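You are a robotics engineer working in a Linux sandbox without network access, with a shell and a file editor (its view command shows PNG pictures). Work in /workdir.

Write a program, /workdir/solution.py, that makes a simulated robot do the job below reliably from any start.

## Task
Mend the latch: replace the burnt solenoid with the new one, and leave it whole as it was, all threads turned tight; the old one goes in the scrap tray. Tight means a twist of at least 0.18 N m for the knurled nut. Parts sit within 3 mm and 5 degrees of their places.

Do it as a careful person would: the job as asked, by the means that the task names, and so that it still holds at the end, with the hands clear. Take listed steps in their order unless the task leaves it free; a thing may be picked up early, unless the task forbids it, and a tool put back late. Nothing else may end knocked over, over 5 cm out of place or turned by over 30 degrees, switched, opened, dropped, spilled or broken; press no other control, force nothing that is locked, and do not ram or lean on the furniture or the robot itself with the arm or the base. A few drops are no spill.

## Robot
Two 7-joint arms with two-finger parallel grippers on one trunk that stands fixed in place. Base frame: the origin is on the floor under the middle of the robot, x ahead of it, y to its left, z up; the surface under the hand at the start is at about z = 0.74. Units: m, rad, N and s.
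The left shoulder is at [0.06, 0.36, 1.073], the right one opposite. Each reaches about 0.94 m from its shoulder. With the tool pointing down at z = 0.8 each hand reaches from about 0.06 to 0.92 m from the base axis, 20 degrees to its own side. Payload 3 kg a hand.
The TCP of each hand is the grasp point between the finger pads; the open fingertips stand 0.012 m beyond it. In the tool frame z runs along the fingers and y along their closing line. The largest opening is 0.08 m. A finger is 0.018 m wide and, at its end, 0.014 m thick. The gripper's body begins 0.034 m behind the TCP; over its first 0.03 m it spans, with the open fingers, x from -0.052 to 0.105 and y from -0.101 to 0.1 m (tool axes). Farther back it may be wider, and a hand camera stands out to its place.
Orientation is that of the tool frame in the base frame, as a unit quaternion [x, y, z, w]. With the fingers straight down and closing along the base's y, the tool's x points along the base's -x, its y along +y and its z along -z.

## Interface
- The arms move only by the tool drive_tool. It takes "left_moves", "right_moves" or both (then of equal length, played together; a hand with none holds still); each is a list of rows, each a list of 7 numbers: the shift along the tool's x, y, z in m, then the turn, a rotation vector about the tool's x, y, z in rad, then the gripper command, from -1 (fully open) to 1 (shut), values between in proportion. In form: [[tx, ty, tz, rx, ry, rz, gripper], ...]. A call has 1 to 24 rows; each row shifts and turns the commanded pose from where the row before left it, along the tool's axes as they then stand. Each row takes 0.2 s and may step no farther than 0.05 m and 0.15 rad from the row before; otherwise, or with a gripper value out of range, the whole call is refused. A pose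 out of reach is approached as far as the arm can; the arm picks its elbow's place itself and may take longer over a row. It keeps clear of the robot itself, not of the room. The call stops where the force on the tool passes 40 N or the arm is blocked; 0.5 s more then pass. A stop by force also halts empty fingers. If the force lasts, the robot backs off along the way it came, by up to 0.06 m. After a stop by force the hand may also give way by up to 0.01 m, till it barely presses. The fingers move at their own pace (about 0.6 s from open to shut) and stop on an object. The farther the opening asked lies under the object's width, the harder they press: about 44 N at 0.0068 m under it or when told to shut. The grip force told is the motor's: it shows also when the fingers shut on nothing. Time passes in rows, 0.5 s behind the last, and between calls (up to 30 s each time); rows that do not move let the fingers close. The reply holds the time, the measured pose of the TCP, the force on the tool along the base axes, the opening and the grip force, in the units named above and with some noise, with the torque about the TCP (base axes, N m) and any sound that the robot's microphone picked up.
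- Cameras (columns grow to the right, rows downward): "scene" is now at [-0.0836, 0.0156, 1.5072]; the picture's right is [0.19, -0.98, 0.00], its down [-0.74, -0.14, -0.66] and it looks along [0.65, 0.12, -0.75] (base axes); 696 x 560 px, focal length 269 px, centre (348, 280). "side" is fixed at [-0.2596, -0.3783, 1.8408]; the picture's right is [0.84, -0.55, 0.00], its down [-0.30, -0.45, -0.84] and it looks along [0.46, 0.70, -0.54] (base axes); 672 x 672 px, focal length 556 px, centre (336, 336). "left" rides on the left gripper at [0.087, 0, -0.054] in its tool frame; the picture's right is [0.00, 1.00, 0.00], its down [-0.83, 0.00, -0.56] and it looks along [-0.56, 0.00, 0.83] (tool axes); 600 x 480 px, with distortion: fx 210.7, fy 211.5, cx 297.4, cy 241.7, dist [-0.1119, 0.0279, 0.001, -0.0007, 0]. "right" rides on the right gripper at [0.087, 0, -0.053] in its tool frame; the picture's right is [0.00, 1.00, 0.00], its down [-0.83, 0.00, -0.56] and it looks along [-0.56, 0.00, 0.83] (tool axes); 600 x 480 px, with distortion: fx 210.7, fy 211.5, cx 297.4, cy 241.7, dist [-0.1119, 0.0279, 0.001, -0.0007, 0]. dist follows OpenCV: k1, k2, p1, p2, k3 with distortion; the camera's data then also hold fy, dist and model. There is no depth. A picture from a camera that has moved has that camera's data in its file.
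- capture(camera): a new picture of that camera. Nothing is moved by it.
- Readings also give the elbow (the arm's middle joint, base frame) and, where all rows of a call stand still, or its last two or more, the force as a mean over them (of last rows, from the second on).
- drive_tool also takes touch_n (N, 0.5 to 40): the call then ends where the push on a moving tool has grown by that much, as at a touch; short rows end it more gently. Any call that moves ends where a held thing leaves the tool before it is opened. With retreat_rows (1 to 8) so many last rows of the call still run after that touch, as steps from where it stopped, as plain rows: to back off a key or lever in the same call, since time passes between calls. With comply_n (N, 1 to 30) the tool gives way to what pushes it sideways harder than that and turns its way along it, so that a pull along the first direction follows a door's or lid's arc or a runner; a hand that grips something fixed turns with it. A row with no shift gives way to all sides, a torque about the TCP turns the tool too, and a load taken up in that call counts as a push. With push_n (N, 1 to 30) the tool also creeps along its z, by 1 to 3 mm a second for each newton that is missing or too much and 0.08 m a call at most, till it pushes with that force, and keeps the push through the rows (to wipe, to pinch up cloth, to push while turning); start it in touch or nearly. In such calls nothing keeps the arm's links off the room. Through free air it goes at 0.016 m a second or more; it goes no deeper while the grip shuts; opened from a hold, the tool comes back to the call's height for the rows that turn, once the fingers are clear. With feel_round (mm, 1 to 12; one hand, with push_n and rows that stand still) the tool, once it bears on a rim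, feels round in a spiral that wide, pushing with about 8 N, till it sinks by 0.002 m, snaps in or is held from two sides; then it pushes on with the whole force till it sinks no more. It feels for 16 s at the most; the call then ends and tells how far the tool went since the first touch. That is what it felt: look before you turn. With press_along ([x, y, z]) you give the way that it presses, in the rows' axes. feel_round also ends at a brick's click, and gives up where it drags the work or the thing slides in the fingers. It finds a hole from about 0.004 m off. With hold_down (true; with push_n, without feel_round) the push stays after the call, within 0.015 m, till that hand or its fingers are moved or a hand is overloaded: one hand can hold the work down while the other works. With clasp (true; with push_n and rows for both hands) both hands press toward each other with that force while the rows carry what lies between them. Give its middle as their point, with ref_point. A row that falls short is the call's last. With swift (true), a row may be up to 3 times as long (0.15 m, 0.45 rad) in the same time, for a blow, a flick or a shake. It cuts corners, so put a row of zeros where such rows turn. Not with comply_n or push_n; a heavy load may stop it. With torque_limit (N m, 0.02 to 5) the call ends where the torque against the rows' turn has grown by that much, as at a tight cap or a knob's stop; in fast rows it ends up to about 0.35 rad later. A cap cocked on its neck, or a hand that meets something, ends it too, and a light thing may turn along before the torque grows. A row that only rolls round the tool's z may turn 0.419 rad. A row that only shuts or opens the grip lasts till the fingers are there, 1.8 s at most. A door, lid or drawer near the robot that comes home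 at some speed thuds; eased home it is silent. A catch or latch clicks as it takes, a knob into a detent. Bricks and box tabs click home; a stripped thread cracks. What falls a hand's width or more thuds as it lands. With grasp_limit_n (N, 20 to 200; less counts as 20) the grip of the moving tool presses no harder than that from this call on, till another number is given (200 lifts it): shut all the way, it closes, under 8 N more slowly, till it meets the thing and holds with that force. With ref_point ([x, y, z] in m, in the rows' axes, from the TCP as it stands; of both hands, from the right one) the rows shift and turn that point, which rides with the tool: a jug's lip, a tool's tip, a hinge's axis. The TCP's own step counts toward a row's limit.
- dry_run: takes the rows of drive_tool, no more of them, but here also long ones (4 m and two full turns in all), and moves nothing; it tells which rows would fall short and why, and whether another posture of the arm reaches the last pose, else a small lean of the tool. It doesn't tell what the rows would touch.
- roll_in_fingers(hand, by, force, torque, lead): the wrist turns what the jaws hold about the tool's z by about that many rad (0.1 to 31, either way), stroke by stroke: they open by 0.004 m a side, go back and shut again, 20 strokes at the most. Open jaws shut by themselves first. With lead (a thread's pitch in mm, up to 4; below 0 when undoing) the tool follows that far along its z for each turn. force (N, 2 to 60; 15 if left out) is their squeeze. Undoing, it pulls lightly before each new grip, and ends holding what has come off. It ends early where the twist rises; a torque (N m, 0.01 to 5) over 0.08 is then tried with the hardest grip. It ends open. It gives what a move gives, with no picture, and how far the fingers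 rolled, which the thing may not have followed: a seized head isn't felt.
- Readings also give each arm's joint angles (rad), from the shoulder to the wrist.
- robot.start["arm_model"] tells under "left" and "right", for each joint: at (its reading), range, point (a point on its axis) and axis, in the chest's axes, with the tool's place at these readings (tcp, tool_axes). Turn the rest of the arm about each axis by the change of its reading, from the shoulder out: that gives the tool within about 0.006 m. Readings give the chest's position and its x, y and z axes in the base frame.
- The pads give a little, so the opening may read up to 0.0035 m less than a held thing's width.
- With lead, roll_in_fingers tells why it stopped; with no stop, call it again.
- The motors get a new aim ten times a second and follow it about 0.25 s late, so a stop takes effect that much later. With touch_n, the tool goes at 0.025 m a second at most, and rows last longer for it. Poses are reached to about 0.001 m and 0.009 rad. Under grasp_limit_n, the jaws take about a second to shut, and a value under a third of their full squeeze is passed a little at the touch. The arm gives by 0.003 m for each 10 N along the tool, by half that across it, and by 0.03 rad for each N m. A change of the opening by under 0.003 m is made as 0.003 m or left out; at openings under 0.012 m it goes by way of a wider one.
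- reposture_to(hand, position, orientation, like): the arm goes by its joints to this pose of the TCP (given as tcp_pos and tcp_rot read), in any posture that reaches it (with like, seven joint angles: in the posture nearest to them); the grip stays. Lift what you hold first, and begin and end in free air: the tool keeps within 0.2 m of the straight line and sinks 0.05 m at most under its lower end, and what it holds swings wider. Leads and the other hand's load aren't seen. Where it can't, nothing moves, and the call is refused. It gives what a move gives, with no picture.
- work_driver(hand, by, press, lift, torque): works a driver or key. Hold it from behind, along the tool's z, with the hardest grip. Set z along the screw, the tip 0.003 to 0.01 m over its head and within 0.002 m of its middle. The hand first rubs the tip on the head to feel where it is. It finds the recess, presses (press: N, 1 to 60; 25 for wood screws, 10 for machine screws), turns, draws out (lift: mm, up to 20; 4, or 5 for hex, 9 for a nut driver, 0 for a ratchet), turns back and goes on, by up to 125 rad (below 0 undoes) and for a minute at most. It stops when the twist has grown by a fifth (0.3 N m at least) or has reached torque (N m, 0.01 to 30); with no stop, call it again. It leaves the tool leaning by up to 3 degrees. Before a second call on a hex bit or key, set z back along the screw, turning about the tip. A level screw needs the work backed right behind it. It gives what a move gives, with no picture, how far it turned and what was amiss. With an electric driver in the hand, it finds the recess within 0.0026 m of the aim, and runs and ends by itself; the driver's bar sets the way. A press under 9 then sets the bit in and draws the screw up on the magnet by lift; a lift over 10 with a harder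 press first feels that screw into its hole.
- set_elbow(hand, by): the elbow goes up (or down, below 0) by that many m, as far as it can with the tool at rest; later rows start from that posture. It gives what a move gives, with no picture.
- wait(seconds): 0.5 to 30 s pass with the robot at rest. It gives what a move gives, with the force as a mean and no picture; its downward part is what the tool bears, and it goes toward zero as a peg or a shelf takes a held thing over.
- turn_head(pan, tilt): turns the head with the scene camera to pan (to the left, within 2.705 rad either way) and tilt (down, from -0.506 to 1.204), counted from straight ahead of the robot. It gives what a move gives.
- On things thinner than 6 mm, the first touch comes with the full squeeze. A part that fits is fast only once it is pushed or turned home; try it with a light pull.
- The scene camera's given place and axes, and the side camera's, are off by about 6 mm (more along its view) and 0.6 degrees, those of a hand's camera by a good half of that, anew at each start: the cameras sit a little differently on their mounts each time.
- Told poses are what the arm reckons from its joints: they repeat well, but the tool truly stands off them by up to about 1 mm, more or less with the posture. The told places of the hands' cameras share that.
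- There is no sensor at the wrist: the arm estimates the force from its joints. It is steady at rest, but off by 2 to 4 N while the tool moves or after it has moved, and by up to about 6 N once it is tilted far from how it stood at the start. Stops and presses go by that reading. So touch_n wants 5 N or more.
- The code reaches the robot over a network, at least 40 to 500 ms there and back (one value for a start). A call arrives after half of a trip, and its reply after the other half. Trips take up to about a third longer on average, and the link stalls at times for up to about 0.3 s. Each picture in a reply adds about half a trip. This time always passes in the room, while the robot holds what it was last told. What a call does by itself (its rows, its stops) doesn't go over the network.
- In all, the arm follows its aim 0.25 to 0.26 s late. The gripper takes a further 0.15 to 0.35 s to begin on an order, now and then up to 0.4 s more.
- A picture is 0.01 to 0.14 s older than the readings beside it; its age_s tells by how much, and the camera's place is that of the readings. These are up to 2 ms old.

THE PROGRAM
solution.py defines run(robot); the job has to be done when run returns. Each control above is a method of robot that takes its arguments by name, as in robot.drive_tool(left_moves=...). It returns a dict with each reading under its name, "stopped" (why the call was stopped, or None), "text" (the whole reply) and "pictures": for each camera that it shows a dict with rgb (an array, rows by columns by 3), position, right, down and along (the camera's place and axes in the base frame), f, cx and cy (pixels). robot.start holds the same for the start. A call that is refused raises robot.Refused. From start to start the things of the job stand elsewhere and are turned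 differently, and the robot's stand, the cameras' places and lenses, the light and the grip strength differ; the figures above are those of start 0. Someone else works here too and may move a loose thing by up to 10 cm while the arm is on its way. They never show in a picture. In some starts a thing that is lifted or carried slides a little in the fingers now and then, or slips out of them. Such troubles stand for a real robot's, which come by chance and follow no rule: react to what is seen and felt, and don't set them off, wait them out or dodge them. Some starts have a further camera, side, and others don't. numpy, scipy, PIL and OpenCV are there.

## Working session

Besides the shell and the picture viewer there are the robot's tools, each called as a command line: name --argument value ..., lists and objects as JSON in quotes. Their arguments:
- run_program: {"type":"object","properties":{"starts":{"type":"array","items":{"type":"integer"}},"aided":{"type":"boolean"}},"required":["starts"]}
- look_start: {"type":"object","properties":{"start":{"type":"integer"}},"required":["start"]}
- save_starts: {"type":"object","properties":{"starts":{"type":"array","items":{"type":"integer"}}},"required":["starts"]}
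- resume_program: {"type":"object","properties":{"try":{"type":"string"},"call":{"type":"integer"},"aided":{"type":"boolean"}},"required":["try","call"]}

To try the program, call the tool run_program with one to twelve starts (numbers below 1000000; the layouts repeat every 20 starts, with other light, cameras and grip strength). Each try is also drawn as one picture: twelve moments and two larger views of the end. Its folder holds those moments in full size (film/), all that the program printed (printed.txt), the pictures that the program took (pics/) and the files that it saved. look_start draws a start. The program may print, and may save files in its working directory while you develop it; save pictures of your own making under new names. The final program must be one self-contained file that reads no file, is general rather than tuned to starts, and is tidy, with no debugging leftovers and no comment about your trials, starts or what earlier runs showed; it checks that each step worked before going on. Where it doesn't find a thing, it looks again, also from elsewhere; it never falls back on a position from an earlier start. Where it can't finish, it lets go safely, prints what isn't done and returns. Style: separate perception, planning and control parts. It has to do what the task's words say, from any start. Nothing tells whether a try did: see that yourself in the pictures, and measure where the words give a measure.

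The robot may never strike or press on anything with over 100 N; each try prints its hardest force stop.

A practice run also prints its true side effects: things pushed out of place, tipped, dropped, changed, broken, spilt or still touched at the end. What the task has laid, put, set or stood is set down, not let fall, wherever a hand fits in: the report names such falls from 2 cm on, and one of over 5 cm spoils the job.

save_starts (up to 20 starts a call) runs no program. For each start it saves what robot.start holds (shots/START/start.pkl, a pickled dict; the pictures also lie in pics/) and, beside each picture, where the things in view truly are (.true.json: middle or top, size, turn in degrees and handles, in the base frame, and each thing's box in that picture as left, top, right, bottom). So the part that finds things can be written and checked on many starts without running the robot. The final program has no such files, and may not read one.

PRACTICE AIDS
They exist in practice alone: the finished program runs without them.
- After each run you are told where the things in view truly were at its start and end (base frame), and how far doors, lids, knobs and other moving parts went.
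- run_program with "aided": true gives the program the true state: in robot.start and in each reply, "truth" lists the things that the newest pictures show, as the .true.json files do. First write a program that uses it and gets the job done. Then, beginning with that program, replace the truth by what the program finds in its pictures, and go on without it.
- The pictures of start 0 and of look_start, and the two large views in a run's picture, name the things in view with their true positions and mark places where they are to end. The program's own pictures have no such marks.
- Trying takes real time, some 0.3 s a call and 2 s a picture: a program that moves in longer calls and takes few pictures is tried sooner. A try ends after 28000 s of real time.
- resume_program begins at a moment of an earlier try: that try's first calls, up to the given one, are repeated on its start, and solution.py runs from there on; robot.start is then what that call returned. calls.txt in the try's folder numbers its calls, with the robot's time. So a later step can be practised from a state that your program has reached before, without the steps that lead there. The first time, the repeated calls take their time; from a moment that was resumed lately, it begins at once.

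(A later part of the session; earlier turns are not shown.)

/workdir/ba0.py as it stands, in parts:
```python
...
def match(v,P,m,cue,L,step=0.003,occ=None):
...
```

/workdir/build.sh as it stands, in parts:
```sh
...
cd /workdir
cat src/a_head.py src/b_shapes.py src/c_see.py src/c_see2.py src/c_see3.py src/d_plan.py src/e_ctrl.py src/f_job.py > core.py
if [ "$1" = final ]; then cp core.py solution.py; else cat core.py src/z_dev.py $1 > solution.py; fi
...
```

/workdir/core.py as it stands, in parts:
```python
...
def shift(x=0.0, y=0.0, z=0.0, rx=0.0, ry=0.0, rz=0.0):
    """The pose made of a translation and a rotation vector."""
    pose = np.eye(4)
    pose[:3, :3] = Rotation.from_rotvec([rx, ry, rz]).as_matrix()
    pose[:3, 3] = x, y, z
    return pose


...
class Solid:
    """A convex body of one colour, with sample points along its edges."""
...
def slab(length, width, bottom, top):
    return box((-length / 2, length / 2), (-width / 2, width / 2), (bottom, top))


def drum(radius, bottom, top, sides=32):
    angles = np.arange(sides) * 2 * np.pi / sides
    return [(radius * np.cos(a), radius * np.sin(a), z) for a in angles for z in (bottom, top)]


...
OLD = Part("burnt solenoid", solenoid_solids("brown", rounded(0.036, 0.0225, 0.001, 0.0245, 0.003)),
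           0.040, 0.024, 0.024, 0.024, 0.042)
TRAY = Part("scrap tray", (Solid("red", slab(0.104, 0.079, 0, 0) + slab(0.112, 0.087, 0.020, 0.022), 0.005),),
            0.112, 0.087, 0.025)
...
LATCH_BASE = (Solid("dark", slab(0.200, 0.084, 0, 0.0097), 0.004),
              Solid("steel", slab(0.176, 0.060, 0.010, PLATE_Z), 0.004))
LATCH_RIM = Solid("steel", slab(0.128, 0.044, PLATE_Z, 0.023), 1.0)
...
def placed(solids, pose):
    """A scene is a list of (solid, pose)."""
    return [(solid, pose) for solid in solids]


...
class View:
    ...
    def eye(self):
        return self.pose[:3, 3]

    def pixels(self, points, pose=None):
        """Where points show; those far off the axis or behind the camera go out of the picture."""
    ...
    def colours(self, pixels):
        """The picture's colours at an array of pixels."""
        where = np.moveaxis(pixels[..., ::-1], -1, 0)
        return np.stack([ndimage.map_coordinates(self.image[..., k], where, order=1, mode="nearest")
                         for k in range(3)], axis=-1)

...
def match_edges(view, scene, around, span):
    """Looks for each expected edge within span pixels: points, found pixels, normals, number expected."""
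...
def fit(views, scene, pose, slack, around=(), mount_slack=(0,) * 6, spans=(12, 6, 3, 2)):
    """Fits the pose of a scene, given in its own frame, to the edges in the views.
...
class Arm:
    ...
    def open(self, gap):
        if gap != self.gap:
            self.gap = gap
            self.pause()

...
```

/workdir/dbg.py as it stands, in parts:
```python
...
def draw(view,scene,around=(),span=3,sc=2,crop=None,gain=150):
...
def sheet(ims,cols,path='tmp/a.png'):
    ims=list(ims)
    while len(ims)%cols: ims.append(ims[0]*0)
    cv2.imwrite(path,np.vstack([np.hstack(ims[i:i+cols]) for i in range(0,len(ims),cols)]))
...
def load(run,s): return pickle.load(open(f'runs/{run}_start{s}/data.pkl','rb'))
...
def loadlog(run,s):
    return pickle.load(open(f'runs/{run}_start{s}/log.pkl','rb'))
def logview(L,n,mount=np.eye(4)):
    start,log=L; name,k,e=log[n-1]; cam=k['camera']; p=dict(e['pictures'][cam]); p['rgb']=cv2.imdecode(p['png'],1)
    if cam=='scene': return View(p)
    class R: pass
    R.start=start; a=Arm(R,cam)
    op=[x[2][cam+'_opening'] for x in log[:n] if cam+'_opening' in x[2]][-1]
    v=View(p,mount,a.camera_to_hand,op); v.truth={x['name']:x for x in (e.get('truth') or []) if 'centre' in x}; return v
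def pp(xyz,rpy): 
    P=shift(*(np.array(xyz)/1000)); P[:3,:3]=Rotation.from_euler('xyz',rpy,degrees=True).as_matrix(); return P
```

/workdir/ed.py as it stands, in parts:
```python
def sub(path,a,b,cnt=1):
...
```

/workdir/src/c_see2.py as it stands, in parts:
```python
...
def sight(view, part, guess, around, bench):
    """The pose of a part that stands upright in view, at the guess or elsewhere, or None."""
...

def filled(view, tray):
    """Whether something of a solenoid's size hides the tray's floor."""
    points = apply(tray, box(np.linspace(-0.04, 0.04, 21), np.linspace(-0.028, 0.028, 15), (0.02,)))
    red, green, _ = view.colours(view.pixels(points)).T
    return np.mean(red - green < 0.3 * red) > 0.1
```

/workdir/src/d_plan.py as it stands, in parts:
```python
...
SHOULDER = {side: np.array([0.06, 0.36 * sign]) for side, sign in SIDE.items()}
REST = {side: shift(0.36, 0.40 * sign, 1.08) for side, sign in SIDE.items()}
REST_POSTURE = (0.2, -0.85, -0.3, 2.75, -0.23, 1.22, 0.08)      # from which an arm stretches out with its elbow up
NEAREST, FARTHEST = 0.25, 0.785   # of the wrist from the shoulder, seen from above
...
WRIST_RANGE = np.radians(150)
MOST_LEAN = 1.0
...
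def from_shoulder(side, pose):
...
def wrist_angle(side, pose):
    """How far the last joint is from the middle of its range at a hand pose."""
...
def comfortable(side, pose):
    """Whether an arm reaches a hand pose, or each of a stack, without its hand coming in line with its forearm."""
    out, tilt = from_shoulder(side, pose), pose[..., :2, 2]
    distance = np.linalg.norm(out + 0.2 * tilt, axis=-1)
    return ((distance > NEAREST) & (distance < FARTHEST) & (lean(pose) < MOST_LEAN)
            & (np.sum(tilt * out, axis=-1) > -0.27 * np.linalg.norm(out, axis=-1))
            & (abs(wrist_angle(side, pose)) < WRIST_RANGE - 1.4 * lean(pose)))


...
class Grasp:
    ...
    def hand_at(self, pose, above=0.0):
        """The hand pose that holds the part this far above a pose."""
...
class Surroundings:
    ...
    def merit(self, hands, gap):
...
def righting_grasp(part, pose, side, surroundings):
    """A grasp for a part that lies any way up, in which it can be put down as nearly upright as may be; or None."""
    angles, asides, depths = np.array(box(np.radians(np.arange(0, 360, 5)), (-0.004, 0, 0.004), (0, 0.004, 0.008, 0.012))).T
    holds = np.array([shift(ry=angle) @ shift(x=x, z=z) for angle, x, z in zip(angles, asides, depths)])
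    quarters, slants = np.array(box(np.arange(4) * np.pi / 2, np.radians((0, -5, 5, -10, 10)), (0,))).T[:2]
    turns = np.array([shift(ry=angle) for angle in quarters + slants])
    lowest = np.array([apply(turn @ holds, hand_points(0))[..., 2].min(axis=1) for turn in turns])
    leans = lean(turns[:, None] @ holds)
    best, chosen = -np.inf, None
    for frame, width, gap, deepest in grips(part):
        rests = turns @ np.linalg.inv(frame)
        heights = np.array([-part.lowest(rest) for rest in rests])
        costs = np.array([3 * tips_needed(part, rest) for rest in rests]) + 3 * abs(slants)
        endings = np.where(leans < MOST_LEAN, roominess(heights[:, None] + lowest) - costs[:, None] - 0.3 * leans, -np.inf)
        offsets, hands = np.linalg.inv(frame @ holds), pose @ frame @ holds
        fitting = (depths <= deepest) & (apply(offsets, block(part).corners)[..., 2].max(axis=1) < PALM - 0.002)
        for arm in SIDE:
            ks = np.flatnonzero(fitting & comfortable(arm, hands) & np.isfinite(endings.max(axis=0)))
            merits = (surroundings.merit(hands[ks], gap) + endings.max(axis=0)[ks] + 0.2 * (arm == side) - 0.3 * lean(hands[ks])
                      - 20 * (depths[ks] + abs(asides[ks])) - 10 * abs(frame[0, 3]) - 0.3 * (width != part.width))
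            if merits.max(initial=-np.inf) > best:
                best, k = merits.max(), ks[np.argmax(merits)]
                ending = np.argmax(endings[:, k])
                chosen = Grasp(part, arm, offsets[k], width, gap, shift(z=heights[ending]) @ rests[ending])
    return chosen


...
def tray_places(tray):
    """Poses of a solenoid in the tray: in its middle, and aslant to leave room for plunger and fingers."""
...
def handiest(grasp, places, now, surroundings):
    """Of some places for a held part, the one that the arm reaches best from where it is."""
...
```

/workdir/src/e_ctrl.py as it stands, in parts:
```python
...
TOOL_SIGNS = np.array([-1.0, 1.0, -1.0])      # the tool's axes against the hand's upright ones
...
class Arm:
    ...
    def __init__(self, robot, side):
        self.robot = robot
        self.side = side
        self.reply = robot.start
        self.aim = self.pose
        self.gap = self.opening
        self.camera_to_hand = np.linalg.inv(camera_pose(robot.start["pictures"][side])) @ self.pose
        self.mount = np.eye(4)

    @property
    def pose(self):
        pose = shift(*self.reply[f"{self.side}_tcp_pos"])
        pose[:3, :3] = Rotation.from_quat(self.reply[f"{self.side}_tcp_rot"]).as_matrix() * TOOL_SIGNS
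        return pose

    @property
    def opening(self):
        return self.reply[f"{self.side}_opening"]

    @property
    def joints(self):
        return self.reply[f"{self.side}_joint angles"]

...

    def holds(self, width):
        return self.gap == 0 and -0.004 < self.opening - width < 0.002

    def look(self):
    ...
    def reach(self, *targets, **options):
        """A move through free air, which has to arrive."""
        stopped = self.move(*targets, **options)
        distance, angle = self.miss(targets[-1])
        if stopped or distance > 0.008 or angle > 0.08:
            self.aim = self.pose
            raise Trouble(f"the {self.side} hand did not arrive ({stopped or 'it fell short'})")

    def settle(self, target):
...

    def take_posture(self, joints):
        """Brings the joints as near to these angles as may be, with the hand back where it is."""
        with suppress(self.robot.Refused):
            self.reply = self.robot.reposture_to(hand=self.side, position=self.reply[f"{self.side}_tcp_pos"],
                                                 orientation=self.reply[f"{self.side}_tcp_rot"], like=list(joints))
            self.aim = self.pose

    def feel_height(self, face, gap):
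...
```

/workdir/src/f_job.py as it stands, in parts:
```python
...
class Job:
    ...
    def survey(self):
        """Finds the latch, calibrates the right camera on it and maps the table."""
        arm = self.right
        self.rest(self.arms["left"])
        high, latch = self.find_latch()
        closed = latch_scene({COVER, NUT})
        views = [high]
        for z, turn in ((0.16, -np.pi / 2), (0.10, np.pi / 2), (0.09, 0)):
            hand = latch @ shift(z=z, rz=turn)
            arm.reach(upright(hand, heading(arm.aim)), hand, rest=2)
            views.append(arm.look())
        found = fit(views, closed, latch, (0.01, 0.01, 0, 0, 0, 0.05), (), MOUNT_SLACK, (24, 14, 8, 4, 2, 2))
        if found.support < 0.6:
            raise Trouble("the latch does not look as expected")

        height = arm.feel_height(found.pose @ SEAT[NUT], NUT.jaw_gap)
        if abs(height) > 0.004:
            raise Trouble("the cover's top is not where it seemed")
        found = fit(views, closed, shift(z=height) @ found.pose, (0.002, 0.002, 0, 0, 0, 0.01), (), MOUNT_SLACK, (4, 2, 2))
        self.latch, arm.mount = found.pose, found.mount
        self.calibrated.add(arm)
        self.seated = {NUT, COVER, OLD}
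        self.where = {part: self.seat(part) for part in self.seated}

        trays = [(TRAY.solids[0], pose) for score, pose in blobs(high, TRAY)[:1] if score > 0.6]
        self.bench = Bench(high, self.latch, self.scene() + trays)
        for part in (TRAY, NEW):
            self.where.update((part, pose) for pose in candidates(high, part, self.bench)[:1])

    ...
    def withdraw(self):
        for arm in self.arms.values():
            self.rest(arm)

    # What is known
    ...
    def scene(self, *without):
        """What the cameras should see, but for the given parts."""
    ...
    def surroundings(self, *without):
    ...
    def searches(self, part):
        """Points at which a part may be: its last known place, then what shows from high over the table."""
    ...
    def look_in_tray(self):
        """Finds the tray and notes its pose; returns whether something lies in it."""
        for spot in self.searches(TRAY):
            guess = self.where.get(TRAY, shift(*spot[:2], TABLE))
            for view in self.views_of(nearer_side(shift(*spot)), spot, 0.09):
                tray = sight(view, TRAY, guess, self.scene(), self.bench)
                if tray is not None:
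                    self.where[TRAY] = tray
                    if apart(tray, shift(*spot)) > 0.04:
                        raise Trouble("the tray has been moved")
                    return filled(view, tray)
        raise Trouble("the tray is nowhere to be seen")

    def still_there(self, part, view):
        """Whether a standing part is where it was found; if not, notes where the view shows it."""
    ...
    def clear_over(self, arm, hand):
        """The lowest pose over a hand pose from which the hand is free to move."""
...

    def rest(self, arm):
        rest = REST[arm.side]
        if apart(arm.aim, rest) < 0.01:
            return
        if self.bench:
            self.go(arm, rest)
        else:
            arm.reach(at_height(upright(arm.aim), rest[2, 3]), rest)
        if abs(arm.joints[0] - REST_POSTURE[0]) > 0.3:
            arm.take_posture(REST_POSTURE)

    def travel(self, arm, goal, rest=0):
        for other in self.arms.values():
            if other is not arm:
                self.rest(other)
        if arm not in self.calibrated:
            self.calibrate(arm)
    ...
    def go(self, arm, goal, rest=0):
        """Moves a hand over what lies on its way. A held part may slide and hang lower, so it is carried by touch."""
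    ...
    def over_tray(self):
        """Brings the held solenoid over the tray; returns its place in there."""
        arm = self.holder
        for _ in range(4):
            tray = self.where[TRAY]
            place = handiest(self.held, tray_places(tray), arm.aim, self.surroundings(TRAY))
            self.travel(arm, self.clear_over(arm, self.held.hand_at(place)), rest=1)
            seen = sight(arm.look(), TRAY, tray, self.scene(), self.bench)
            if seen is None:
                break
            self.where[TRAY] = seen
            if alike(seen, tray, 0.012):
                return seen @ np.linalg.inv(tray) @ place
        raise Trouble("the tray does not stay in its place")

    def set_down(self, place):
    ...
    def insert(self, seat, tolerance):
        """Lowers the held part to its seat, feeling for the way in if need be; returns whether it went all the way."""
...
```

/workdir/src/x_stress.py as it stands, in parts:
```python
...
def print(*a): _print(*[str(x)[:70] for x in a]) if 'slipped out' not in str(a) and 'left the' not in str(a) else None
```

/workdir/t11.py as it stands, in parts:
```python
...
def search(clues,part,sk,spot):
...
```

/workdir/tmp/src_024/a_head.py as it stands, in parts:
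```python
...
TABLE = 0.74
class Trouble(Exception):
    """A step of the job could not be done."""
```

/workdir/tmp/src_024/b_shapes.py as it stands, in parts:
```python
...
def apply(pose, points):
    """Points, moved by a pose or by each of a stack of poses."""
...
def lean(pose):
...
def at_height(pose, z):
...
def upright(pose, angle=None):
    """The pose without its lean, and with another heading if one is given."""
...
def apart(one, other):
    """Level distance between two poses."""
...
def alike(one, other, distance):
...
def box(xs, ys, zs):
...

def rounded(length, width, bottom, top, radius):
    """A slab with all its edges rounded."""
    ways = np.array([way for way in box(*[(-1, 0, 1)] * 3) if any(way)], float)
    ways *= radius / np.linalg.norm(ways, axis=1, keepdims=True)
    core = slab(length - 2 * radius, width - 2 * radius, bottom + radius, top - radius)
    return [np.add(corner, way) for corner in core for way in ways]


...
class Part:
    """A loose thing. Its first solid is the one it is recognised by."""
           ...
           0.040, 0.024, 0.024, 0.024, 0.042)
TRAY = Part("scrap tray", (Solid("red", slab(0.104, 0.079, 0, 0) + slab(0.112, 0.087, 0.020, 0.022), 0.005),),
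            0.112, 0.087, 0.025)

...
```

```bash
cd /workdir && python3 lv.py 025 9 0 2000 vj | grep -v TRUTH | grep "^#\|^>>" | sed 's/ o 0[.0-9]* [-.0-9]*//' | cut -c1-125 | awk '/^#/{n++} {print}' | sed -n '1,175p' | awk '!/r 1 |r 2 /'
```

```text
>> survey
#1 l 7 [0.3595,0.3994,1.0793] [-0.1,-0.1,0.0] [-0.0,-0.8,-0.1,2.8,-0.1,1.2,-0.1] 
#3 r 4 [0.5359,-0.11,1.1003] [0.0,0.0,-0.1] [0.3,-0.1,0.1,2.1,0.0,1.1,0.5] 
#5 r 9 [0.4968,0.0022,0.9001] [0.0,0.0,-0.1] [0.5,0.3,0.2,2.2,-0.1,0.7,0.8] 
#7 r 12 [0.4971,0.002,0.8403] [0.2,0.1,179.5] [-0.1,0.6,0.7,2.1,-0.6,0.7,-2.0] 
#9 r 7 [0.4971,0.0021,0.8306] [-0.1,0.2,89.7] [0.2,0.5,0.4,2.1,-0.4,0.6,-0.6] 
#13 r 13 T8.0 [0.4969,0.001,0.7973] [-0.0,0.2,89.8] [0.3,0.6,0.4,2.1,-0.4,0.5,-0.6] TOUCH
>> take_off nut
>> locate nut
>> pick nut
>> unscrew
#15 r 8 [0.4974,0.001,0.8043] [-0.1,0.2,-51.0] [0.8,0.5,-0.1,2.1,0.1,0.5,1.5] 
#17 r 12 [0.4985,0.0013,0.8051] [-0.0,0.3,-140.2] [-0.1,0.7,0.8,2.1,-0.8,0.7,-2.6] 
#21 r 13 [0.4971,0.0005,0.804] [-0.0,0.1,-50.8] [0.8,0.5,-0.1,2.1,0.1,0.5,1.5] 
#23 r 12 [0.4988,0.0014,0.8054] [0.1,0.2,-140.4] [-0.1,0.7,0.8,2.1,-0.8,0.7,-2.6] 
#27 r 13 [0.497,0.0011,0.8045] [-0.3,0.0,-50.8] [0.8,0.5,-0.1,2.1,0.1,0.5,1.5] 
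#29 r 12 [0.4988,0.0013,0.8054] [-0.0,0.3,-140.4] [-0.1,0.7,0.8,2.1,-0.8,0.7,-2.6] 
#33 r 13 [0.4973,0.0003,0.8042] [-0.1,0.2,-51.1] [0.8,0.5,-0.1,2.1,0.1,0.5,1.5] 
#35 r 12 [0.4984,0.0013,0.805] [0.0,0.1,-140.2] [-0.1,0.7,0.8,2.1,-0.8,0.7,-2.6] 
#39 r 13 [0.4975,0.0008,0.8041] [-0.2,0.1,-50.9] [0.8,0.5,-0.1,2.1,0.1,0.5,1.5] 
#41 r 12 [0.4986,0.0013,0.8049] [-0.0,0.3,-140.1] [-0.1,0.7,0.8,2.1,-0.8,0.7,-2.6] 
#45 r 13 [0.4975,0.0008,0.8041] [0.0,0.3,-50.8] [0.8,0.5,-0.1,2.1,0.1,0.5,1.5] 
#47 r 12 [0.4987,0.0013,0.8053] [0.1,0.1,-140.0] [-0.1,0.7,0.8,2.1,-0.8,0.7,-2.6] 
#51 r 13 [0.4968,0.0009,0.8039] [-0.0,0.1,-50.6] [0.8,0.5,-0.1,2.1,0.1,0.5,1.5] 
#53 r 12 [0.4986,0.0012,0.8056] [0.0,0.1,-140.1] [-0.1,0.7,0.8,2.1,-0.8,0.7,-2.6] 
#57 r 13 [0.4964,0.0012,0.804] [-0.2,0.1,-50.7] [0.8,0.5,-0.1,2.1,0.1,0.5,1.5] 
#59 r 12 [0.4989,0.0013,0.8048] [0.1,0.2,-140.2] [-0.1,0.7,0.8,2.1,-0.8,0.7,-2.6] 
#63 r 13 [0.497,0.0003,0.8042] [-0.1,-0.0,-51.1] [0.8,0.5,-0.1,2.1,0.1,0.5,1.5] 
#65 r 12 [0.4979,0.0011,0.8051] [0.3,0.1,-140.0] [-0.1,0.7,0.8,2.1,-0.8,0.7,-2.6] 
>> set_down
#69 r 11 T15.0 [0.4665,-0.1493,0.7629] [-0.2,0.0,-157.4] [-0.3,0.6,0.6,2.4,-0.9,0.4,-2.4] 
#70 r 10 T8.0 [0.4664,-0.1497,0.7536] [-0.2,0.0,-157.5] [-0.3,0.6,0.6,2.4,-0.9,0.4,-2.4] TOUCH
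>> take_off cover
>> locate cover
>> pick cover
#74 r 17 [0.4964,0.0012,0.8121] [0.0,0.0,89.7] [0.3,0.5,0.4,2.1,-0.4,0.5,-0.6] 
#77 r 14 T8.0 [0.4971,0.001,0.7717] [0.0,0.0,89.7] [0.3,0.6,0.3,2.1,-0.4,0.5,-0.6] 
#79 r 10 [0.4976,0.0006,0.821] [0.0,0.0,90.0] [0.3,0.5,0.4,2.1,-0.4,0.6,-0.6] 
>> set_down
#80 r 17 T15.0 [0.4978,-0.2688,0.7689] [-0.1,0.1,67.4] [-0.1,0.4,0.2,2.5,-0.4,0.2,-0.7] 
#81 r 10 T8.0 [0.4983,-0.2689,0.7588] [-0.1,0.1,67.4] [-0.1,0.4,0.2,2.5,-0.4,0.2,-0.7] TOUCH
#83 r 3 [0.4981,-0.2692,0.7994] [-0.1,0.1,67.4] [-0.1,0.3,0.3,2.6,-0.3,0.3,-0.8] 
>> find_pocket
#84 r 9 [0.4974,0.0014,0.8407] [-0.0,0.2,89.8] [0.2,0.5,0.5,2.1,-0.4,0.6,-0.6] 
>> scrap_old
>> look_in_tray
#86 l 1 [0.3598,0.3991,1.0796] [0.0,0.0,0.0] [-0.0,-0.8,-0.1,2.8,-0.1,1.2,-0.1] 
#87 r 13 [0.3606,-0.4002,1.0793] [0.2,-0.2,-0.0] [-0.3,-0.8,0.1,2.8,0.1,1.2,-0.2] 
>> calibrate
#88 l 13 [0.4375,0.1731,0.9777] [0.1,-0.1,-102.2] [0.6,-0.2,-0.1,2.6,-0.0,0.8,-1.3] 
#89 l 12 [0.4965,-0.0001,0.9] [-0.1,-0.1,179.9] [0.7,0.3,0.0,2.2,-0.0,0.7,-2.4] 
#91 l 13 [0.4966,-0.0005,0.8718] [0.1,-0.1,-78.6] [0.9,0.4,-0.2,2.2,0.1,0.6,-0.8] 
#92 l 12 [0.4966,-0.0002,0.8498] [-0.1,0.2,-0.2] [1.2,0.4,-0.5,2.2,0.4,0.6,0.4] 
#94 l 10 [0.4762,0.1676,0.8467] [-0.1,-0.2,65.3] [1.3,0.3,-0.8,2.5,0.4,0.5,1.3] 
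>> locate burnt solenoid
>> pick burnt solenoid
#96 l 1 [0.4762,0.1674,0.8466] [-0.1,-0.2,65.3] [1.3,0.3,-0.8,2.5,0.4,0.5,1.3] 
#97 l 21 [0.497,-0.038,0.8036] [0.0,-0.2,-90.2] [0.9,0.6,-0.1,2.1,0.1,0.5,-0.9] 
#98 l 2 [0.4966,-0.0368,0.8036] [-0.1,0.2,-90.1] [0.9,0.6,-0.1,2.1,0.1,0.5,-0.9] 
#99 l 2 [0.497,-0.0378,0.8046] [0.0,-0.2,-90.2] [0.9,0.6,-0.1,2.1,0.1,0.5,-0.9] 
#100 l 9 T8.0 [0.4971,-0.0376,0.7767] [0.0,-0.2,-90.2] [0.8,0.6,-0.1,2.0,0.1,0.5,-0.9] 
#101 l 1 G [0.4974,-0.0378,0.7777] [0.0,-0.2,-90.5] [0.8,0.6,-0.1,2.0,0.1,0.5,-0.9] 
#102 l 10 [0.4965,-0.0374,0.8263] [0.0,-0.2,-90.5] [0.9,0.5,-0.1,2.1,0.1,0.6,-0.9] SLIP
>> let_go
#103 l 1 [0.4965,-0.0374,0.8261] [0.0,-0.2,-90.5] [0.9,0.5,-0.1,2.1,0.1,0.6,-0.9] 
#104 l 1 [0.4965,-0.0374,0.8261] [0.0,-0.2,-90.5] [0.9,0.5,-0.1,2.1,0.1,0.6,-0.9] 
#105 l 2 [0.4962,-0.0371,0.8502] [0.0,-0.2,-90.5] [0.9,0.5,-0.1,2.1,0.1,0.6,-0.9] 
>> scrap_old
>> look_in_tray
#106 l 1 [0.4963,-0.0371,0.8502] [0.0,-0.2,-90.5] [0.9,0.5,-0.1,2.1,0.1,0.6,-0.9] 
#107 l 16 [0.4773,0.1698,0.8474] [0.1,0.1,155.4] [0.2,0.2,0.2,2.5,-0.1,0.4,-3.1] 
>> locate burnt solenoid
#109 l 13 [0.4195,0.2849,0.9631] [-0.1,-0.3,-102.3] [0.1,-0.4,0.1,2.8,0.1,0.7,-1.6] 
#110 l 13 [0.3609,0.4006,1.0786] [-0.2,-0.1,0.0] [-0.4,-0.8,0.2,2.8,0.2,1.2,-0.3] 
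#111 r 13 [0.4976,-0.038,0.8884] [0.0,-0.3,-53.4] [-0.2,0.4,0.8,2.2,-0.4,0.7,1.9] 
#113 r 5 [0.4977,-0.0379,0.8886] [-0.1,-0.1,36.7] [-0.4,0.5,1.1,2.2,-0.7,0.8,0.5] 
#115 r 5 [0.498,-0.0385,0.8885] [0.1,0.1,126.7] [-0.6,0.8,1.3,2.2,-1.0,1.0,-0.9] 
#117 r 5 [0.4981,-0.0377,0.8884] [0.0,0.1,-143.5] [-0.6,1.0,1.4,2.2,-1.2,1.1,-2.4] 
#119 set_e r [0.4978,-0.0382,0.8887] [-0.1,0.0,-143.7] [-0.1,0.4,0.7,2.2,-0.4,0.7,-2.9] right hand out of reach, approached a
>> pick burnt solenoid
#120 l 1 [0.3608,0.4004,1.0786] [-0.1,-0.1,-0.3] [-0.4,-0.8,0.2,2.8,0.2,1.2,-0.3] 
#121 r 14 [0.4268,-0.2255,0.988] [0.0,0.2,104.0] [-0.2,-0.4,0.6,2.7,0.3,0.9,-1.7] 
#122 r 13 [0.3606,-0.401,1.0809] [0.3,-0.2,-0.3] [-0.7,-0.9,0.5,2.7,0.4,1.3,-0.5] 
#123 l 15 [0.4899,-0.0417,0.8144] [9.1,-5.9,-87.9] [0.2,0.6,0.5,2.1,-0.8,0.4,-0.2] 
#124 l 2 [0.4908,-0.0401,0.8155] [9.2,-5.9,-87.9] [0.2,0.6,0.5,2.1,-0.8,0.4,-0.2] 
#125 l 2 [0.4908,-0.0419,0.8153] [8.8,-6.0,-87.9] [0.2,0.6,0.5,2.1,-0.8,0.4,-0.2] 
#126 l 12 T8.0 [0.4958,-0.0419,0.781] [8.8,-6.0,-87.9] [0.2,0.7,0.5,2.1,-0.9,0.4,-0.1] 
#127 l 1 G [0.4959,-0.042,0.7812] [8.8,-5.9,-88.2] [0.2,0.7,0.5,2.1,-0.9,0.4,-0.1] 
#128 l 11 [0.4959,-0.042,0.8311] [8.7,-6.0,-87.9] [0.1,0.6,0.6,2.1,-0.8,0.4,-0.2] 
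>> set_down
#129 l 11 T15.0 [0.6049,0.1318,0.803] [-0.1,-0.0,-45.2] [-0.1,0.6,0.4,2.0,-0.5,0.6,-0.1] 
#130 l 20 T8.0 [0.6047,0.1311,0.7692] [0.1,-0.1,-45.2] [-0.0,0.7,0.4,2.0,-0.5,0.5,-0.0] TOUCH
#131 l 1 [0.6048,0.1323,0.769] [-0.3,0.2,-45.2] [-0.1,0.7,0.4,2.0,-0.5,0.6,-0.0] 
#132 l 2 [0.6047,0.1324,0.7913] [-0.3,0.2,-45.2] [-0.1,0.6,0.5,2.0,-0.5,0.6,-0.1] 
>> locate burnt solenoid
#133 l 14 [0.3608,0.3989,1.0795] [-0.1,0.0,0.0] [-0.4,-0.8,0.3,2.8,0.2,1.2,-0.3] 
#134 r 18 [0.6035,0.1364,0.8288] [-0.0,-0.3,-47.5] [-1.8,-1.2,2.2,1.3,1.0,1.2,1.1] 
#136 r 5 [0.6043,0.1365,0.8291] [0.1,-0.0,42.6] [-1.9,-1.1,2.3,1.3,0.8,1.1,-0.4] 
#138 r 5 [0.6039,0.1363,0.8294] [-0.1,0.2,132.5] [-2.0,-1.0,2.6,1.3,0.6,1.0,-1.8] 
#140 r 5 [0.6043,0.1365,0.8296] [0.2,0.3,-137.7] [-2.1,-0.9,2.8,1.4,0.3,0.9,-3.3] 
#142 set_e r [0.6042,0.1365,0.8294] [0.2,0.3,-137.8] [-2.1,-0.9,2.8,1.4,0.3,0.9,-3.3] right hand out of reach, approached as 
>> pick burnt solenoid
#143 l 1 [0.361,0.3991,1.0796] [0.1,0.3,0.0] [-0.4,-0.8,0.3,2.7,0.2,1.2,-0.3] 
#144 r 14 [0.4821,-0.1322,0.9542] [-0.4,-0.0,111.2] [-0.9,-0.2,1.4,2.4,0.3,0.8,-1.7] 
#145 r 14 [0.3608,-0.4012,1.0791] [0.2,-0.1,0.1] [-0.9,-1.0,0.7,2.7,0.6,1.4,-0.7] 
#146 l 14 [0.6016,0.1339,0.7901] [-0.1,0.3,-48.0] [-0.1,0.6,0.5,2.0,-0.5,0.6,-0.1] 
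#147 l 2 [0.6016,0.135,0.7913] [-0.4,-0.2,-47.4] [-0.1,0.6,0.5,2.0,-0.5,0.6,-0.1] 
#148 l 2 [0.6016,0.1354,0.7904] [0.3,-0.0,-47.9] [-0.1,0.6,0.4,2.0,-0.5,0.6,-0.1] 
#149 l 9 T8.0 [0.6019,0.1353,0.7634] [0.3,-0.0,-47.9] [-0.0,0.7,0.4,2.0,-0.5,0.5,-0.1] 
#150 l 1 G [0.602,0.1353,0.7638] [0.3,-0.0,-47.9] [-0.0,0.7,0.4,2.0,-0.5,0.5,-0.1] 
#151 l 8 [0.6019,0.1354,0.804] [0.3,-0.0,-47.9] [-0.1,0.6,0.5,2.1,-0.5,0.6,-0.1] 
>> over_tray
#152 l 8 T15.0 [0.4758,0.1688,0.8032] [0.2,0.1,-70.0] [-0.2,0.4,0.6,2.5,-0.6,0.4,-0.4] 
>> set_down
#154 l 1 T15.0 [0.4777,0.1717,0.8028] [0.2,0.1,-70.0] [-0.2,0.4,0.6,2.5,-0.6,0.4,-0.4] 
#155 l 19 T8.0 [0.4779,0.1721,0.7701] [0.2,0.1,-70.0] [-0.2,0.5,0.5,2.5,-0.7,0.3,-0.3] TOUCH
#156 l 1 [0.478,0.1721,0.7701] [0.2,0.1,-70.0] [-0.2,0.5,0.5,2.5,-0.7,0.3,-0.3] 
#157 l 2 [0.4778,0.172,0.7947] [0.2,0.1,-70.0] [-0.2,0.4,0.5,2.5,-0.6,0.4,-0.4] 
>> look_in_tray
#158 l 1 [0.4779,0.1718,0.7947] [0.2,0.1,-70.0] [-0.2,0.4,0.5,2.5,-0.6,0.4,-0.4] 
#159 l 18 [0.4775,0.1718,0.8471] [-0.3,0.2,155.5] [-0.8,0.5,1.1,2.5,-0.8,0.6,-2.6] 
>> install new solenoid
>> locate new solenoid
#161 l 13 [0.4181,0.2856,0.9628] [0.3,0.5,-102.0] [-2.1,0.6,2.3,2.8,-0.6,0.9,-1.1] 
#162 l 13 [0.3594,0.4,1.079] [0.1,-0.5,-0.0] [-2.4,1.1,2.4,2.7,-0.6,1.4,0.4] 
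#163 r 16 [0.587,0.039,0.8264] [-0.1,0.1,-52.9] [-1.6,-1.2,2.0,1.7,1.2,1.2,1.0] 
#165 r 5 [0.5877,0.038,0.8267] [0.1,-0.0,37.4] [-1.6,-1.1,2.1,1.7,1.1,1.1,-0.6] 
#167 r 5 [0.5877,0.0381,0.827] [-0.2,0.2,127.4] [-1.7,-1.0,2.2,1.7,0.9,1.0,-2.1] 
#169 r 5 [0.5875,0.0384,0.8269] [-0.0,0.3,-142.6] [-1.9,-0.8,2.4,1.7,0.7,0.8,-3.6] 
```

```bash
cd /workdir && cat > t30.py <<'E'
from dbg import *
import re,glob
cases=[]
for d in sorted(glob.glob('runs/02[456]_start*')):
    run,s=re.match(r'runs/(\d+)_start(\d+)',d).groups(); L=None; mounts={}; side=None; ctx=''
    for l in open(d+'/log.txt'):
        m=re.match(r'#(\d+) capture (\w+)',l)
        if m: n=int(m[1]); side=m[2]; done=False
        if l.startswith('>>'): ctx=l.split()[1]
        m=re.search(r'mount (\[.*?\])(\[.*?\])',l)
        if m and 'fit dark' in l: mounts[side]=pp(eval(m[1]),eval(m[2])); latch=pp(*map(eval,re.search(r'-> (\[.*?\])(\[.*?\])',l).groups()))
        m=re.search(r'fit red .*-> (\[.*?\])(\[.*?\]) sup ([\d.]+)',l)
        if m and not done and side in mounts:
            done=True; L=L or loadlog(run,s); v=logview(L,n,mounts[side])
            around=placed((*LATCH_BASE,LATCH_RIM),latch)
            if ctx=='over_tray': around+=placed(OLD.solids,v.hand@shift(z=-0.024))
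            cases.append((f'{run}/{s}/{n}',ctx,v,pp(eval(m[1]),eval(m[2])),around,float(m[3])))
print(len(cases)); pickle.dump(cases,open('tmp/trays.pkl','wb'))
cs=sorted(cases,key=lambda c:c[5])[:6]
ims=[]
for c in cs:
    px=c[2].pixels(c[3][:3,3]); x,y=int(np.clip(px[0]-140,0,320)),int(np.clip(px[1]-110,0,260)); c[2].hides_=c[2].hides
    ims.append(draw(c[2],placed(TRAY.solids,c[3]),c[4],sc=2,crop=(x,y,x+280,y+220))); print(c[0],c[1],c[5])
sheet(ims,3)
E
python3 t30.py
```

```text
81
025/19/111 look_in_tray 0.43
025/8/94 calibrate 0.44
024/7/148 calibrate 0.45
026/103/136 look_in_tray 0.46
026/102/204 over_tray 0.48
025/8/112 look_in_tray 0.49
```

View /workdir/tmp/a.png

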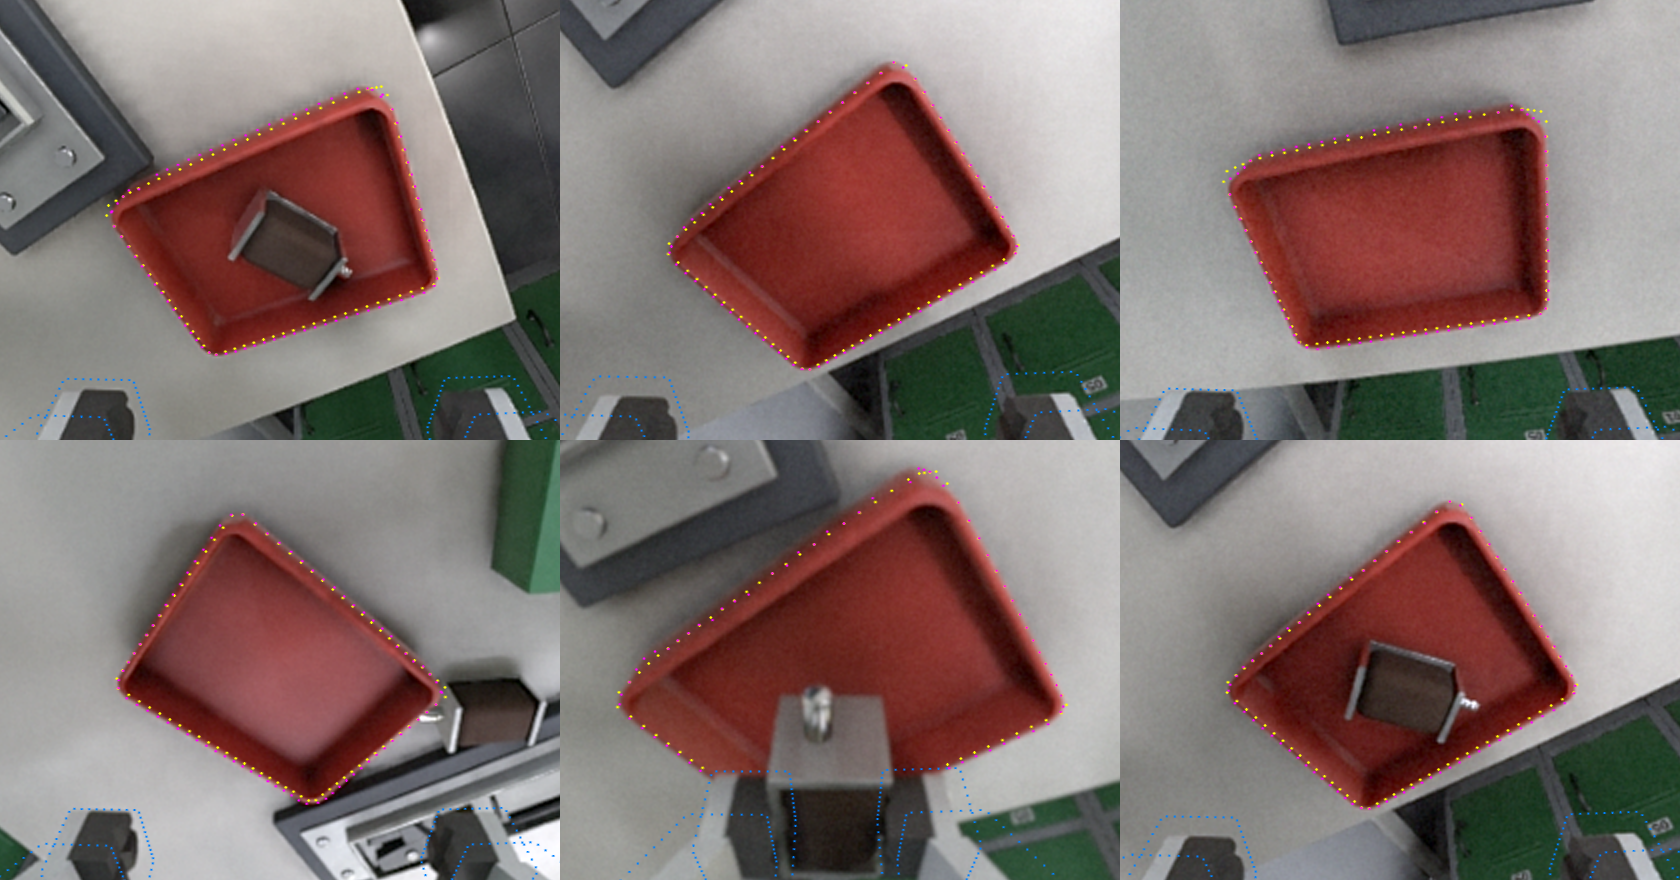

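```bash
cd /workdir && cat > t31.py <<'E'
from dbg import *
from scipy.optimize import least_squares
cases=pickle.load(open('tmp/trays.pkl','rb'))
def dish(L,W,z,r):
    return [(x+dx,y+dy,z) for x,y,_ in slab(L-2*r,W-2*r,0,0)[::2] for dx,dy,_ in drum(r,0,0,8)[::2]]
def model(p):
    l0,w0,l1,w1,h,r=p
    return Solid('red',dish(l0,w0,0,r)+dish(l1,w1,h,r),0.004)
def ev(p,cs):
    S=model(p); out=[]
    for c in cs:
        v=c[2]; f=fit([v],[(S,np.eye(4))],c[3],(0.01,0.01,0,0,0,0.2),c[4],spans=(4,2))
        pts,px,n,cnt=match_edges(v,[(S,f.pose)],c[4],3)
        m=np.sum((v.pixels(pts)-px)*n,axis=1)
        out.append((f.support,np.mean(np.minimum(abs(m),2))))
    return np.array(out)
p=np.array([0.105,0.080,0.113,0.088,0.023,0.006]); cs=cases[::3]
best=ev(p,cs)[:,1].mean(); print(best)
for step in (0.002,0.001,0.0005):
    better=True
    while better:
        better=False
        for d in list(np.eye(6))+[np.array(x,float) for x in ([1,1,0,0,0,0],[0,0,1,1,0,0],[0,0,1,1,-1,0])]:
            for s in (1,-1):
                q=p+s*step*d; e=ev(q,cs)[:,1].mean()
                if e<best-1e-3: best,p,better=e,q,True; break
    print(step,p,best,flush=True)
print(np.sort(ev(p,cases)[:,0]).round(2))
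E
timeout 550 python3 t31.py
```

```text
0.6944954369177365
0.002 [0.111 0.082 0.111 0.086 0.025 0.008] 0.5165827589119779
0.001 [0.111 0.082 0.111 0.086 0.025 0.007] 0.508743472802176
0.0005 [0.111 0.082 0.111 0.086 0.025 0.007] 0.508743472802176
[0.57 0.57 0.62 0.62 0.64 0.65 0.67 0.68 0.69 0.71 0.75 0.76 0.77 0.78
 0.81 0.82 0.83 0.84 0.85 0.85 0.86 0.87 0.87 0.88 0.88 0.88 0.88 0.88
 0.88 0.88 0.89 0.9  0.9  0.9  0.91 0.92 0.92 0.92 0.92 0.92 0.93 0.93
 0.93 0.93 0.94 0.94 0.94 0.94 0.95 0.95 0.96 0.96 0.96 0.96 0.96 0.96
 0.96 0.97 0.97 0.97 0.97 0.97 0.97 0.98 0.98 0.98 0.98 0.99 0.99 0.99
 0.99 0.99 0.99 1.   1.   1.   1.   1.   1.   1.   1.  ]
```

```bash
cd /workdir && cat > t32.py <<'E'
exec(open('t31.py').read().split('p=np.array')[0])
for p in ([0.111,0.082,0.111,0.086,0.025,0.007],[0.110,0.085,0.110,0.085,0.025,0.007],[0.108,0.083,0.111,0.086,0.025,0.007],[0.107,0.082,0.111,0.086,0.024,0.007]):
    r=ev(np.array(p),cases); print(p,r.mean(axis=0).round(3),[(cases[k][0],cases[k][1][:4],round(r[k,0],2)) for k in np.argsort(r[:,0])[:9]])
import json,glob
for s in range(20):
    f=glob.glob(f'shots/{s}/pics/*.true.json')
    T=[x for g in f for x in (lambda j:j if isinstance(j,list) else j.get('things',[]))(json.load(open(g))) if 'tray' in x.get('name','') and 'size' in x]
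    print(s,T[0]['size'] if T else None,end='; ')
E
timeout 550 python3 t32.py
```

```text
[0.111, 0.082, 0.111, 0.086, 0.025, 0.007] [0.891 0.484] [('026/104/206', 'look', np.float64(0.57)), ('025/13/104', 'over', np.float64(0.57)), ('026/104/222', 'look', np.float64(0.62)), ('026/101/122', 'look', np.float64(0.62)), ('026/101/138', 'look', np.float64(0.64)), ('024/1/105', 'look', np.float64(0.65)), ('024/14/179', 'over', np.float64(0.67)), ('026/101/131', 'over', np.float64(0.68)), ('024/1/89', 'look', np.float64(0.69))]
[0.11, 0.085, 0.11, 0.085, 0.025, 0.007] [0.842 0.545] [('024/14/179', 'over', np.float64(0.57)), ('026/104/222', 'look', np.float64(0.6)), ('026/104/206', 'look', np.float64(0.62)), ('024/1/98', 'over', np.float64(0.65)), ('025/12/104', 'over', np.float64(0.68)), ('024/5/105', 'over', np.float64(0.69)), ('025/8/94', 'cali', np.float64(0.7)), ('026/101/122', 'look', np.float64(0.73)), ('026/102/150', 'look', np.float64(0.73))]
[0.108, 0.083, 0.111, 0.086, 0.025, 0.007] [0.854 0.555] [('025/13/104', 'over', np.float64(0.51)), ('024/14/179', 'over', np.float64(0.51)), ('026/101/122', 'look', np.float64(0.54)), ('024/1/105', 'look', np.float64(0.56)), ('026/104/222', 'look', np.float64(0.57)), ('026/104/206', 'look', np.float64(0.59)), ('026/101/138', 'look', np.float64(0.6)), ('024/1/89', 'look', np.float64(0.63)), ('024/1/98', 'over', np.float64(0.67))]
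[0.107, 0.082, 0.111, 0.086, 0.024, 0.007] [0.795 0.648] [('025/8/114', 'look', np.float64(0.55)), ('025/13/104', 'over', np.float64(0.55)), ('026/101/122', 'look', np.float64(0.55)), ('024/14/179', 'over', np.float64(0.61)), ('026/101/131', 'over', np.float64(0.61)), ('025/8/96', 'cali', np.float64(0.62)), ('025/8/105', 'over', np.float64(0.63)), ('026/101/138', 'look', np.float64(0.63)), ('025/12/104', 'over', np.float64(0.64))]
0 [0.104, 0.079]; 1 [0.104, 0.079]; 2 [0.104, 0.079]; 3 [0.104, 0.079]; 4 [0.104, 0.079]; 5 [0.104, 0.079]; 6 [0.104, 0.079]; 7 [0.104, 0.079]; 8 [0.104, 0.079]; 9 [0.104, 0.079]; 10 [0.104, 0.079]; 11 [0.104, 0.079]; 12 [0.104, 0.079]; 13 [0.104, 0.079]; 14 [0.104, 0.079]; 15 [0.104, 0.079]; 16 [0.104, 0.079]; 17 [0.104, 0.079]; 18 [0.104, 0.079]; 19 [0.104, 0.079]; 
```

```bash
cd /workdir && cp -r src tmp/src_026 && cat > tmp/e.py <<'E'
import sys; sys.path.insert(0,'/workdir')
from ed import sub
sub('b_shapes.py','''TRAY = Part("scrap tray", (Solid("red", slab(0.104, 0.079, 0, 0) + slab(0.112, 0.087, 0.020, 0.022), 0.005),),
            0.112, 0.087, 0.025)''','''TRAY = Part("scrap tray", (Solid("red", swept(slab(0.097, 0.071, 0, 0.025), drum(0.007, 0, 0, 8)), 0.004),),
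            0.112, 0.087, 0.025)''',1)
sub('b_shapes.py','''def rounded(length''','''def swept(corners, ways):
    return [np.add(corner, way) for corner in corners for way in ways]


def rounded(length''',1)
sub('b_shapes.py','''    core = slab(length - 2 * radius, width - 2 * radius, bottom + radius, top - radius)
    return [np.add(corner, way) for corner in core for way in ways]
''','''    return swept(slab(length - 2 * radius, width - 2 * radius, bottom + radius, top - radius), ways)
''',1)
sub('c_see2.py','''def filled(view, tray):
    """Whether something of a solenoid's size hides the tray's floor."""
    points = apply(tray, box(np.linspace(-0.04, 0.04, 21), np.linspace(-0.028, 0.028, 15), (0.02,)))
    red, green, _ = view.colours(view.pixels(points)).T
    return np.mean(red - green < 0.3 * red) > 0.1
''','''def hidden_share(views, tray, points):
    """The share of some points of the tray that none of the views shows in its red."""
    red, green, _ = np.array([view.colours(view.pixels(apply(tray, points))) for view in views]).T
    return np.all(red - green < 0.3 * red, axis=1).mean()


def filled(view, tray):
    """Whether something of a solenoid's size hides the tray's floor."""
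    return hidden_share([view], tray, box(np.linspace(-0.04, 0.04, 21), np.linspace(-0.028, 0.028, 15), (0.02,))) > 0.1


def rim_is_bare(views, tray):
    rim = (box(np.linspace(-0.048, 0.048, 25), (-0.039, 0.039), (0.024,))
           + box((-0.052, 0.052), np.linspace(-0.035, 0.035, 19), (0.024,)))
    return hidden_share(views, tray, rim) < 0.03
''',1) if 'def filled' in open('/workdir/src/c_see2.py').read() else print('filled elsewhere')
sub('f_job.py','''        """Finds the tray and notes its pose; returns whether something lies in it."""
        for spot in self.searches(TRAY):
            guess = self.where.get(TRAY, shift(*spot[:2], TABLE))
''','''        """Finds the tray and notes its pose; returns whether something lies in it, and not across its rim."""
        for spot in self.searches(TRAY):
            guess, views = self.where.get(TRAY, shift(*spot[:2], TABLE)), []
''',1)
sub('f_job.py','''                    return filled(view, tray)
''','''                    views.append(view)
                    if rim_is_bare(views, tray):
                        return filled(view, tray)
            if views:
                return False
''',1)
sub('f_job.py','''            tray = self.where[TRAY]
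            place = handiest(self.held, tray_places(tray), arm.aim, self.surroundings(TRAY))
            self.travel(arm, self.clear_over(arm, self.held.hand_at(place)), rest=1)
            seen = sight(arm.look(), TRAY, tray, self.scene(), self.bench)
            if seen is None:
                break
            self.where[TRAY] = seen
            if alike(seen, tray, 0.012):
                return seen @ np.linalg.inv(tray) @ place
        raise Trouble("the tray does not stay in its place")
''','''            place = handiest(self.held, tray_places(self.where[TRAY]), arm.aim, self.surroundings(TRAY))
            self.travel(arm, self.clear_over(arm, self.held.hand_at(place)), rest=1)
            if self.still_there(TRAY, arm.look()):
                return place
        raise Trouble("the tray is not where it was")
''',1)
sub('f_job.py','''    def rest(self, arm):
        rest = REST[arm.side]
        if apart(arm.aim, rest) < 0.01:
            return
        if self.bench:
            self.go(arm, rest)
        else:
            arm.reach(at_height(upright(arm.aim), rest[2, 3]), rest)
        if abs(arm.joints[0] - REST_POSTURE[0]) > 0.3:
            arm.take_posture(REST_POSTURE)

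    def travel(self, arm, goal, rest=0):
        for other in self.arms.values():
            if other is not arm:
                self.rest(other)
''','''    def retire(self, arm):
        """Takes a hand out of the way, and brings the arm back to its best posture."""
        rest = REST[arm.side]
        if apart(arm.aim, rest) < 0.01:
            return
        with suppress(FellShort):
            if self.bench:
                self.go(arm, rest)
            else:
                arm.reach(at_height(upright(arm.aim), rest[2, 3]), rest)
        if apart(arm.aim, rest) > 0.01 or abs(arm.joints[0] - REST_POSTURE[0]) > 0.3:
            arm.take_posture(rest, REST_POSTURE)

    def travel(self, arm, goal, rest=0):
        for each in self.arms.values():
            if each is not arm or (arm.strained and not self.held):
                self.retire(each)
''',1)
sub('f_job.py','self.rest(self.arms["left"])','self.retire(self.arms["left"])',1)
sub('f_job.py','            self.rest(arm)\n','            self.retire(arm)\n',1)
sub('e_ctrl.py','''    def take_posture(self, joints):
        """Brings the joints as near to these angles as may be, with the hand back where it is."""
        with suppress(self.robot.Refused):
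            self.reply = self.robot.reposture_to(hand=self.side, position=self.reply[f"{self.side}_tcp_pos"],
                                                 orientation=self.reply[f"{self.side}_tcp_rot"], like=list(joints))
            self.aim = self.pose
''','''    def take_posture(self, pose, joints):
        """Goes to a pose by the joints, and brings them as near to these angles as may be."""
        with suppress(self.robot.Refused):
            orientation = Rotation.from_matrix(pose[:3, :3] * TOOL_SIGNS).as_quat()
            self.reply = self.robot.reposture_to(hand=self.side, position=pose[:3, 3].tolist(),
                                                 orientation=orientation.tolist(), like=list(joints))
            self.aim = self.pose
        if apart(self.aim, pose) > 0.01:
            raise Trouble(f"the {self.side} arm is stuck")
''',1)
sub('e_ctrl.py','''        if stopped or distance > 0.008 or angle > 0.08:
            self.aim = self.pose
            raise Trouble(f"the {self.side} hand did not arrive ({stopped or 'it fell short'})")
''','''        if stopped:
            raise Trouble(f"the {self.side} hand was stopped on its way ({stopped})")
        if distance > 0.008 or angle > 0.08:
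            self.aim, self.fell_short = self.pose, True
            raise FellShort(f"the {self.side} hand fell short")
''',1)
sub('e_ctrl.py','''        self.mount = np.eye(4)
''','''        self.mount = np.eye(4)
        self.fell_short = False
''',1)
sub('e_ctrl.py','''            self.aim = self.pose
        if apart(self.aim, pose) > 0.01:''','''            self.aim, self.fell_short = self.pose, False
        if apart(self.aim, pose) > 0.01:''',1)
sub('e_ctrl.py','''    def holds(self, width):''','''    @property
    def strained(self):
        """Whether the joints have drifted to where one of them may come to its end."""
        return self.fell_short or abs(self.joints[2]) > 1.3 or abs(self.joints[4]) > 1.6

    def holds(self, width):''',1)
sub('f_job.py','''        if apart(arm.aim, rest) > 0.01 or abs(arm.joints[0]''','''        if arm.strained or abs(arm.joints[0]''',1)
sub('a_head.py','''    """A step of the job could not be done."""
''','''    """A step of the job could not be done."""


class FellShort(Trouble):
    """A hand did not get to its target, though it met nothing."""
''',1)
sub('d_plan.py','''    """Whether an arm reaches a hand pose, or each of a stack, without its hand coming in line with its forearm."""
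    out, tilt = from_shoulder(side, pose), pose[..., :2, 2]
    distance = np.linalg.norm(out + 0.2 * tilt, axis=-1)
    return ((distance > NEAREST) & (distance < FARTHEST) & (lean(pose) < MOST_LEAN)
            & (np.sum(tilt * out, axis=-1) > -0.27 * np.linalg.norm(out, axis=-1))
            & (abs(wrist_angle(side, pose)) < WRIST_RANGE - 1.4 * lean(pose)))
''','''    """Whether an arm reaches a hand pose, or each of a stack, clear of the resting hand and with its wrist bent."""
    out, tilt = from_shoulder(side, pose), pose[..., :2, 2]
    wrist = pose[..., :2, 3] + 0.2 * tilt
    distance = np.linalg.norm(wrist - SHOULDER[side], axis=-1)
    inward = -np.sum(tilt * out, axis=-1) / np.linalg.norm(out, axis=-1)
    return ((distance > NEAREST) & (distance < FARTHEST) & (lean(pose) < MOST_LEAN)
            & (np.linalg.norm(wrist - REST[side][:2, 3] * (1, -1), axis=-1) > 0.23)
            & (inward < np.clip(1.5 * (distance - 0.33), 0.05, 0.27))
            & (abs(wrist_angle(side, pose)) < WRIST_RANGE - 1.4 * lean(pose)))
''',1)
sub('d_plan.py','''            merits = (surroundings.merit(hands[ks], gap) + endings''','''            merits = (4 * surroundings.merit(hands[ks], gap) + endings''',1)
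E
python3 tmp/e.py; grep -n "def filled" src/*.py; ./build.sh
```

```text
src/c_see2.py:210:def filled(view, tray):
1812 core.py
```

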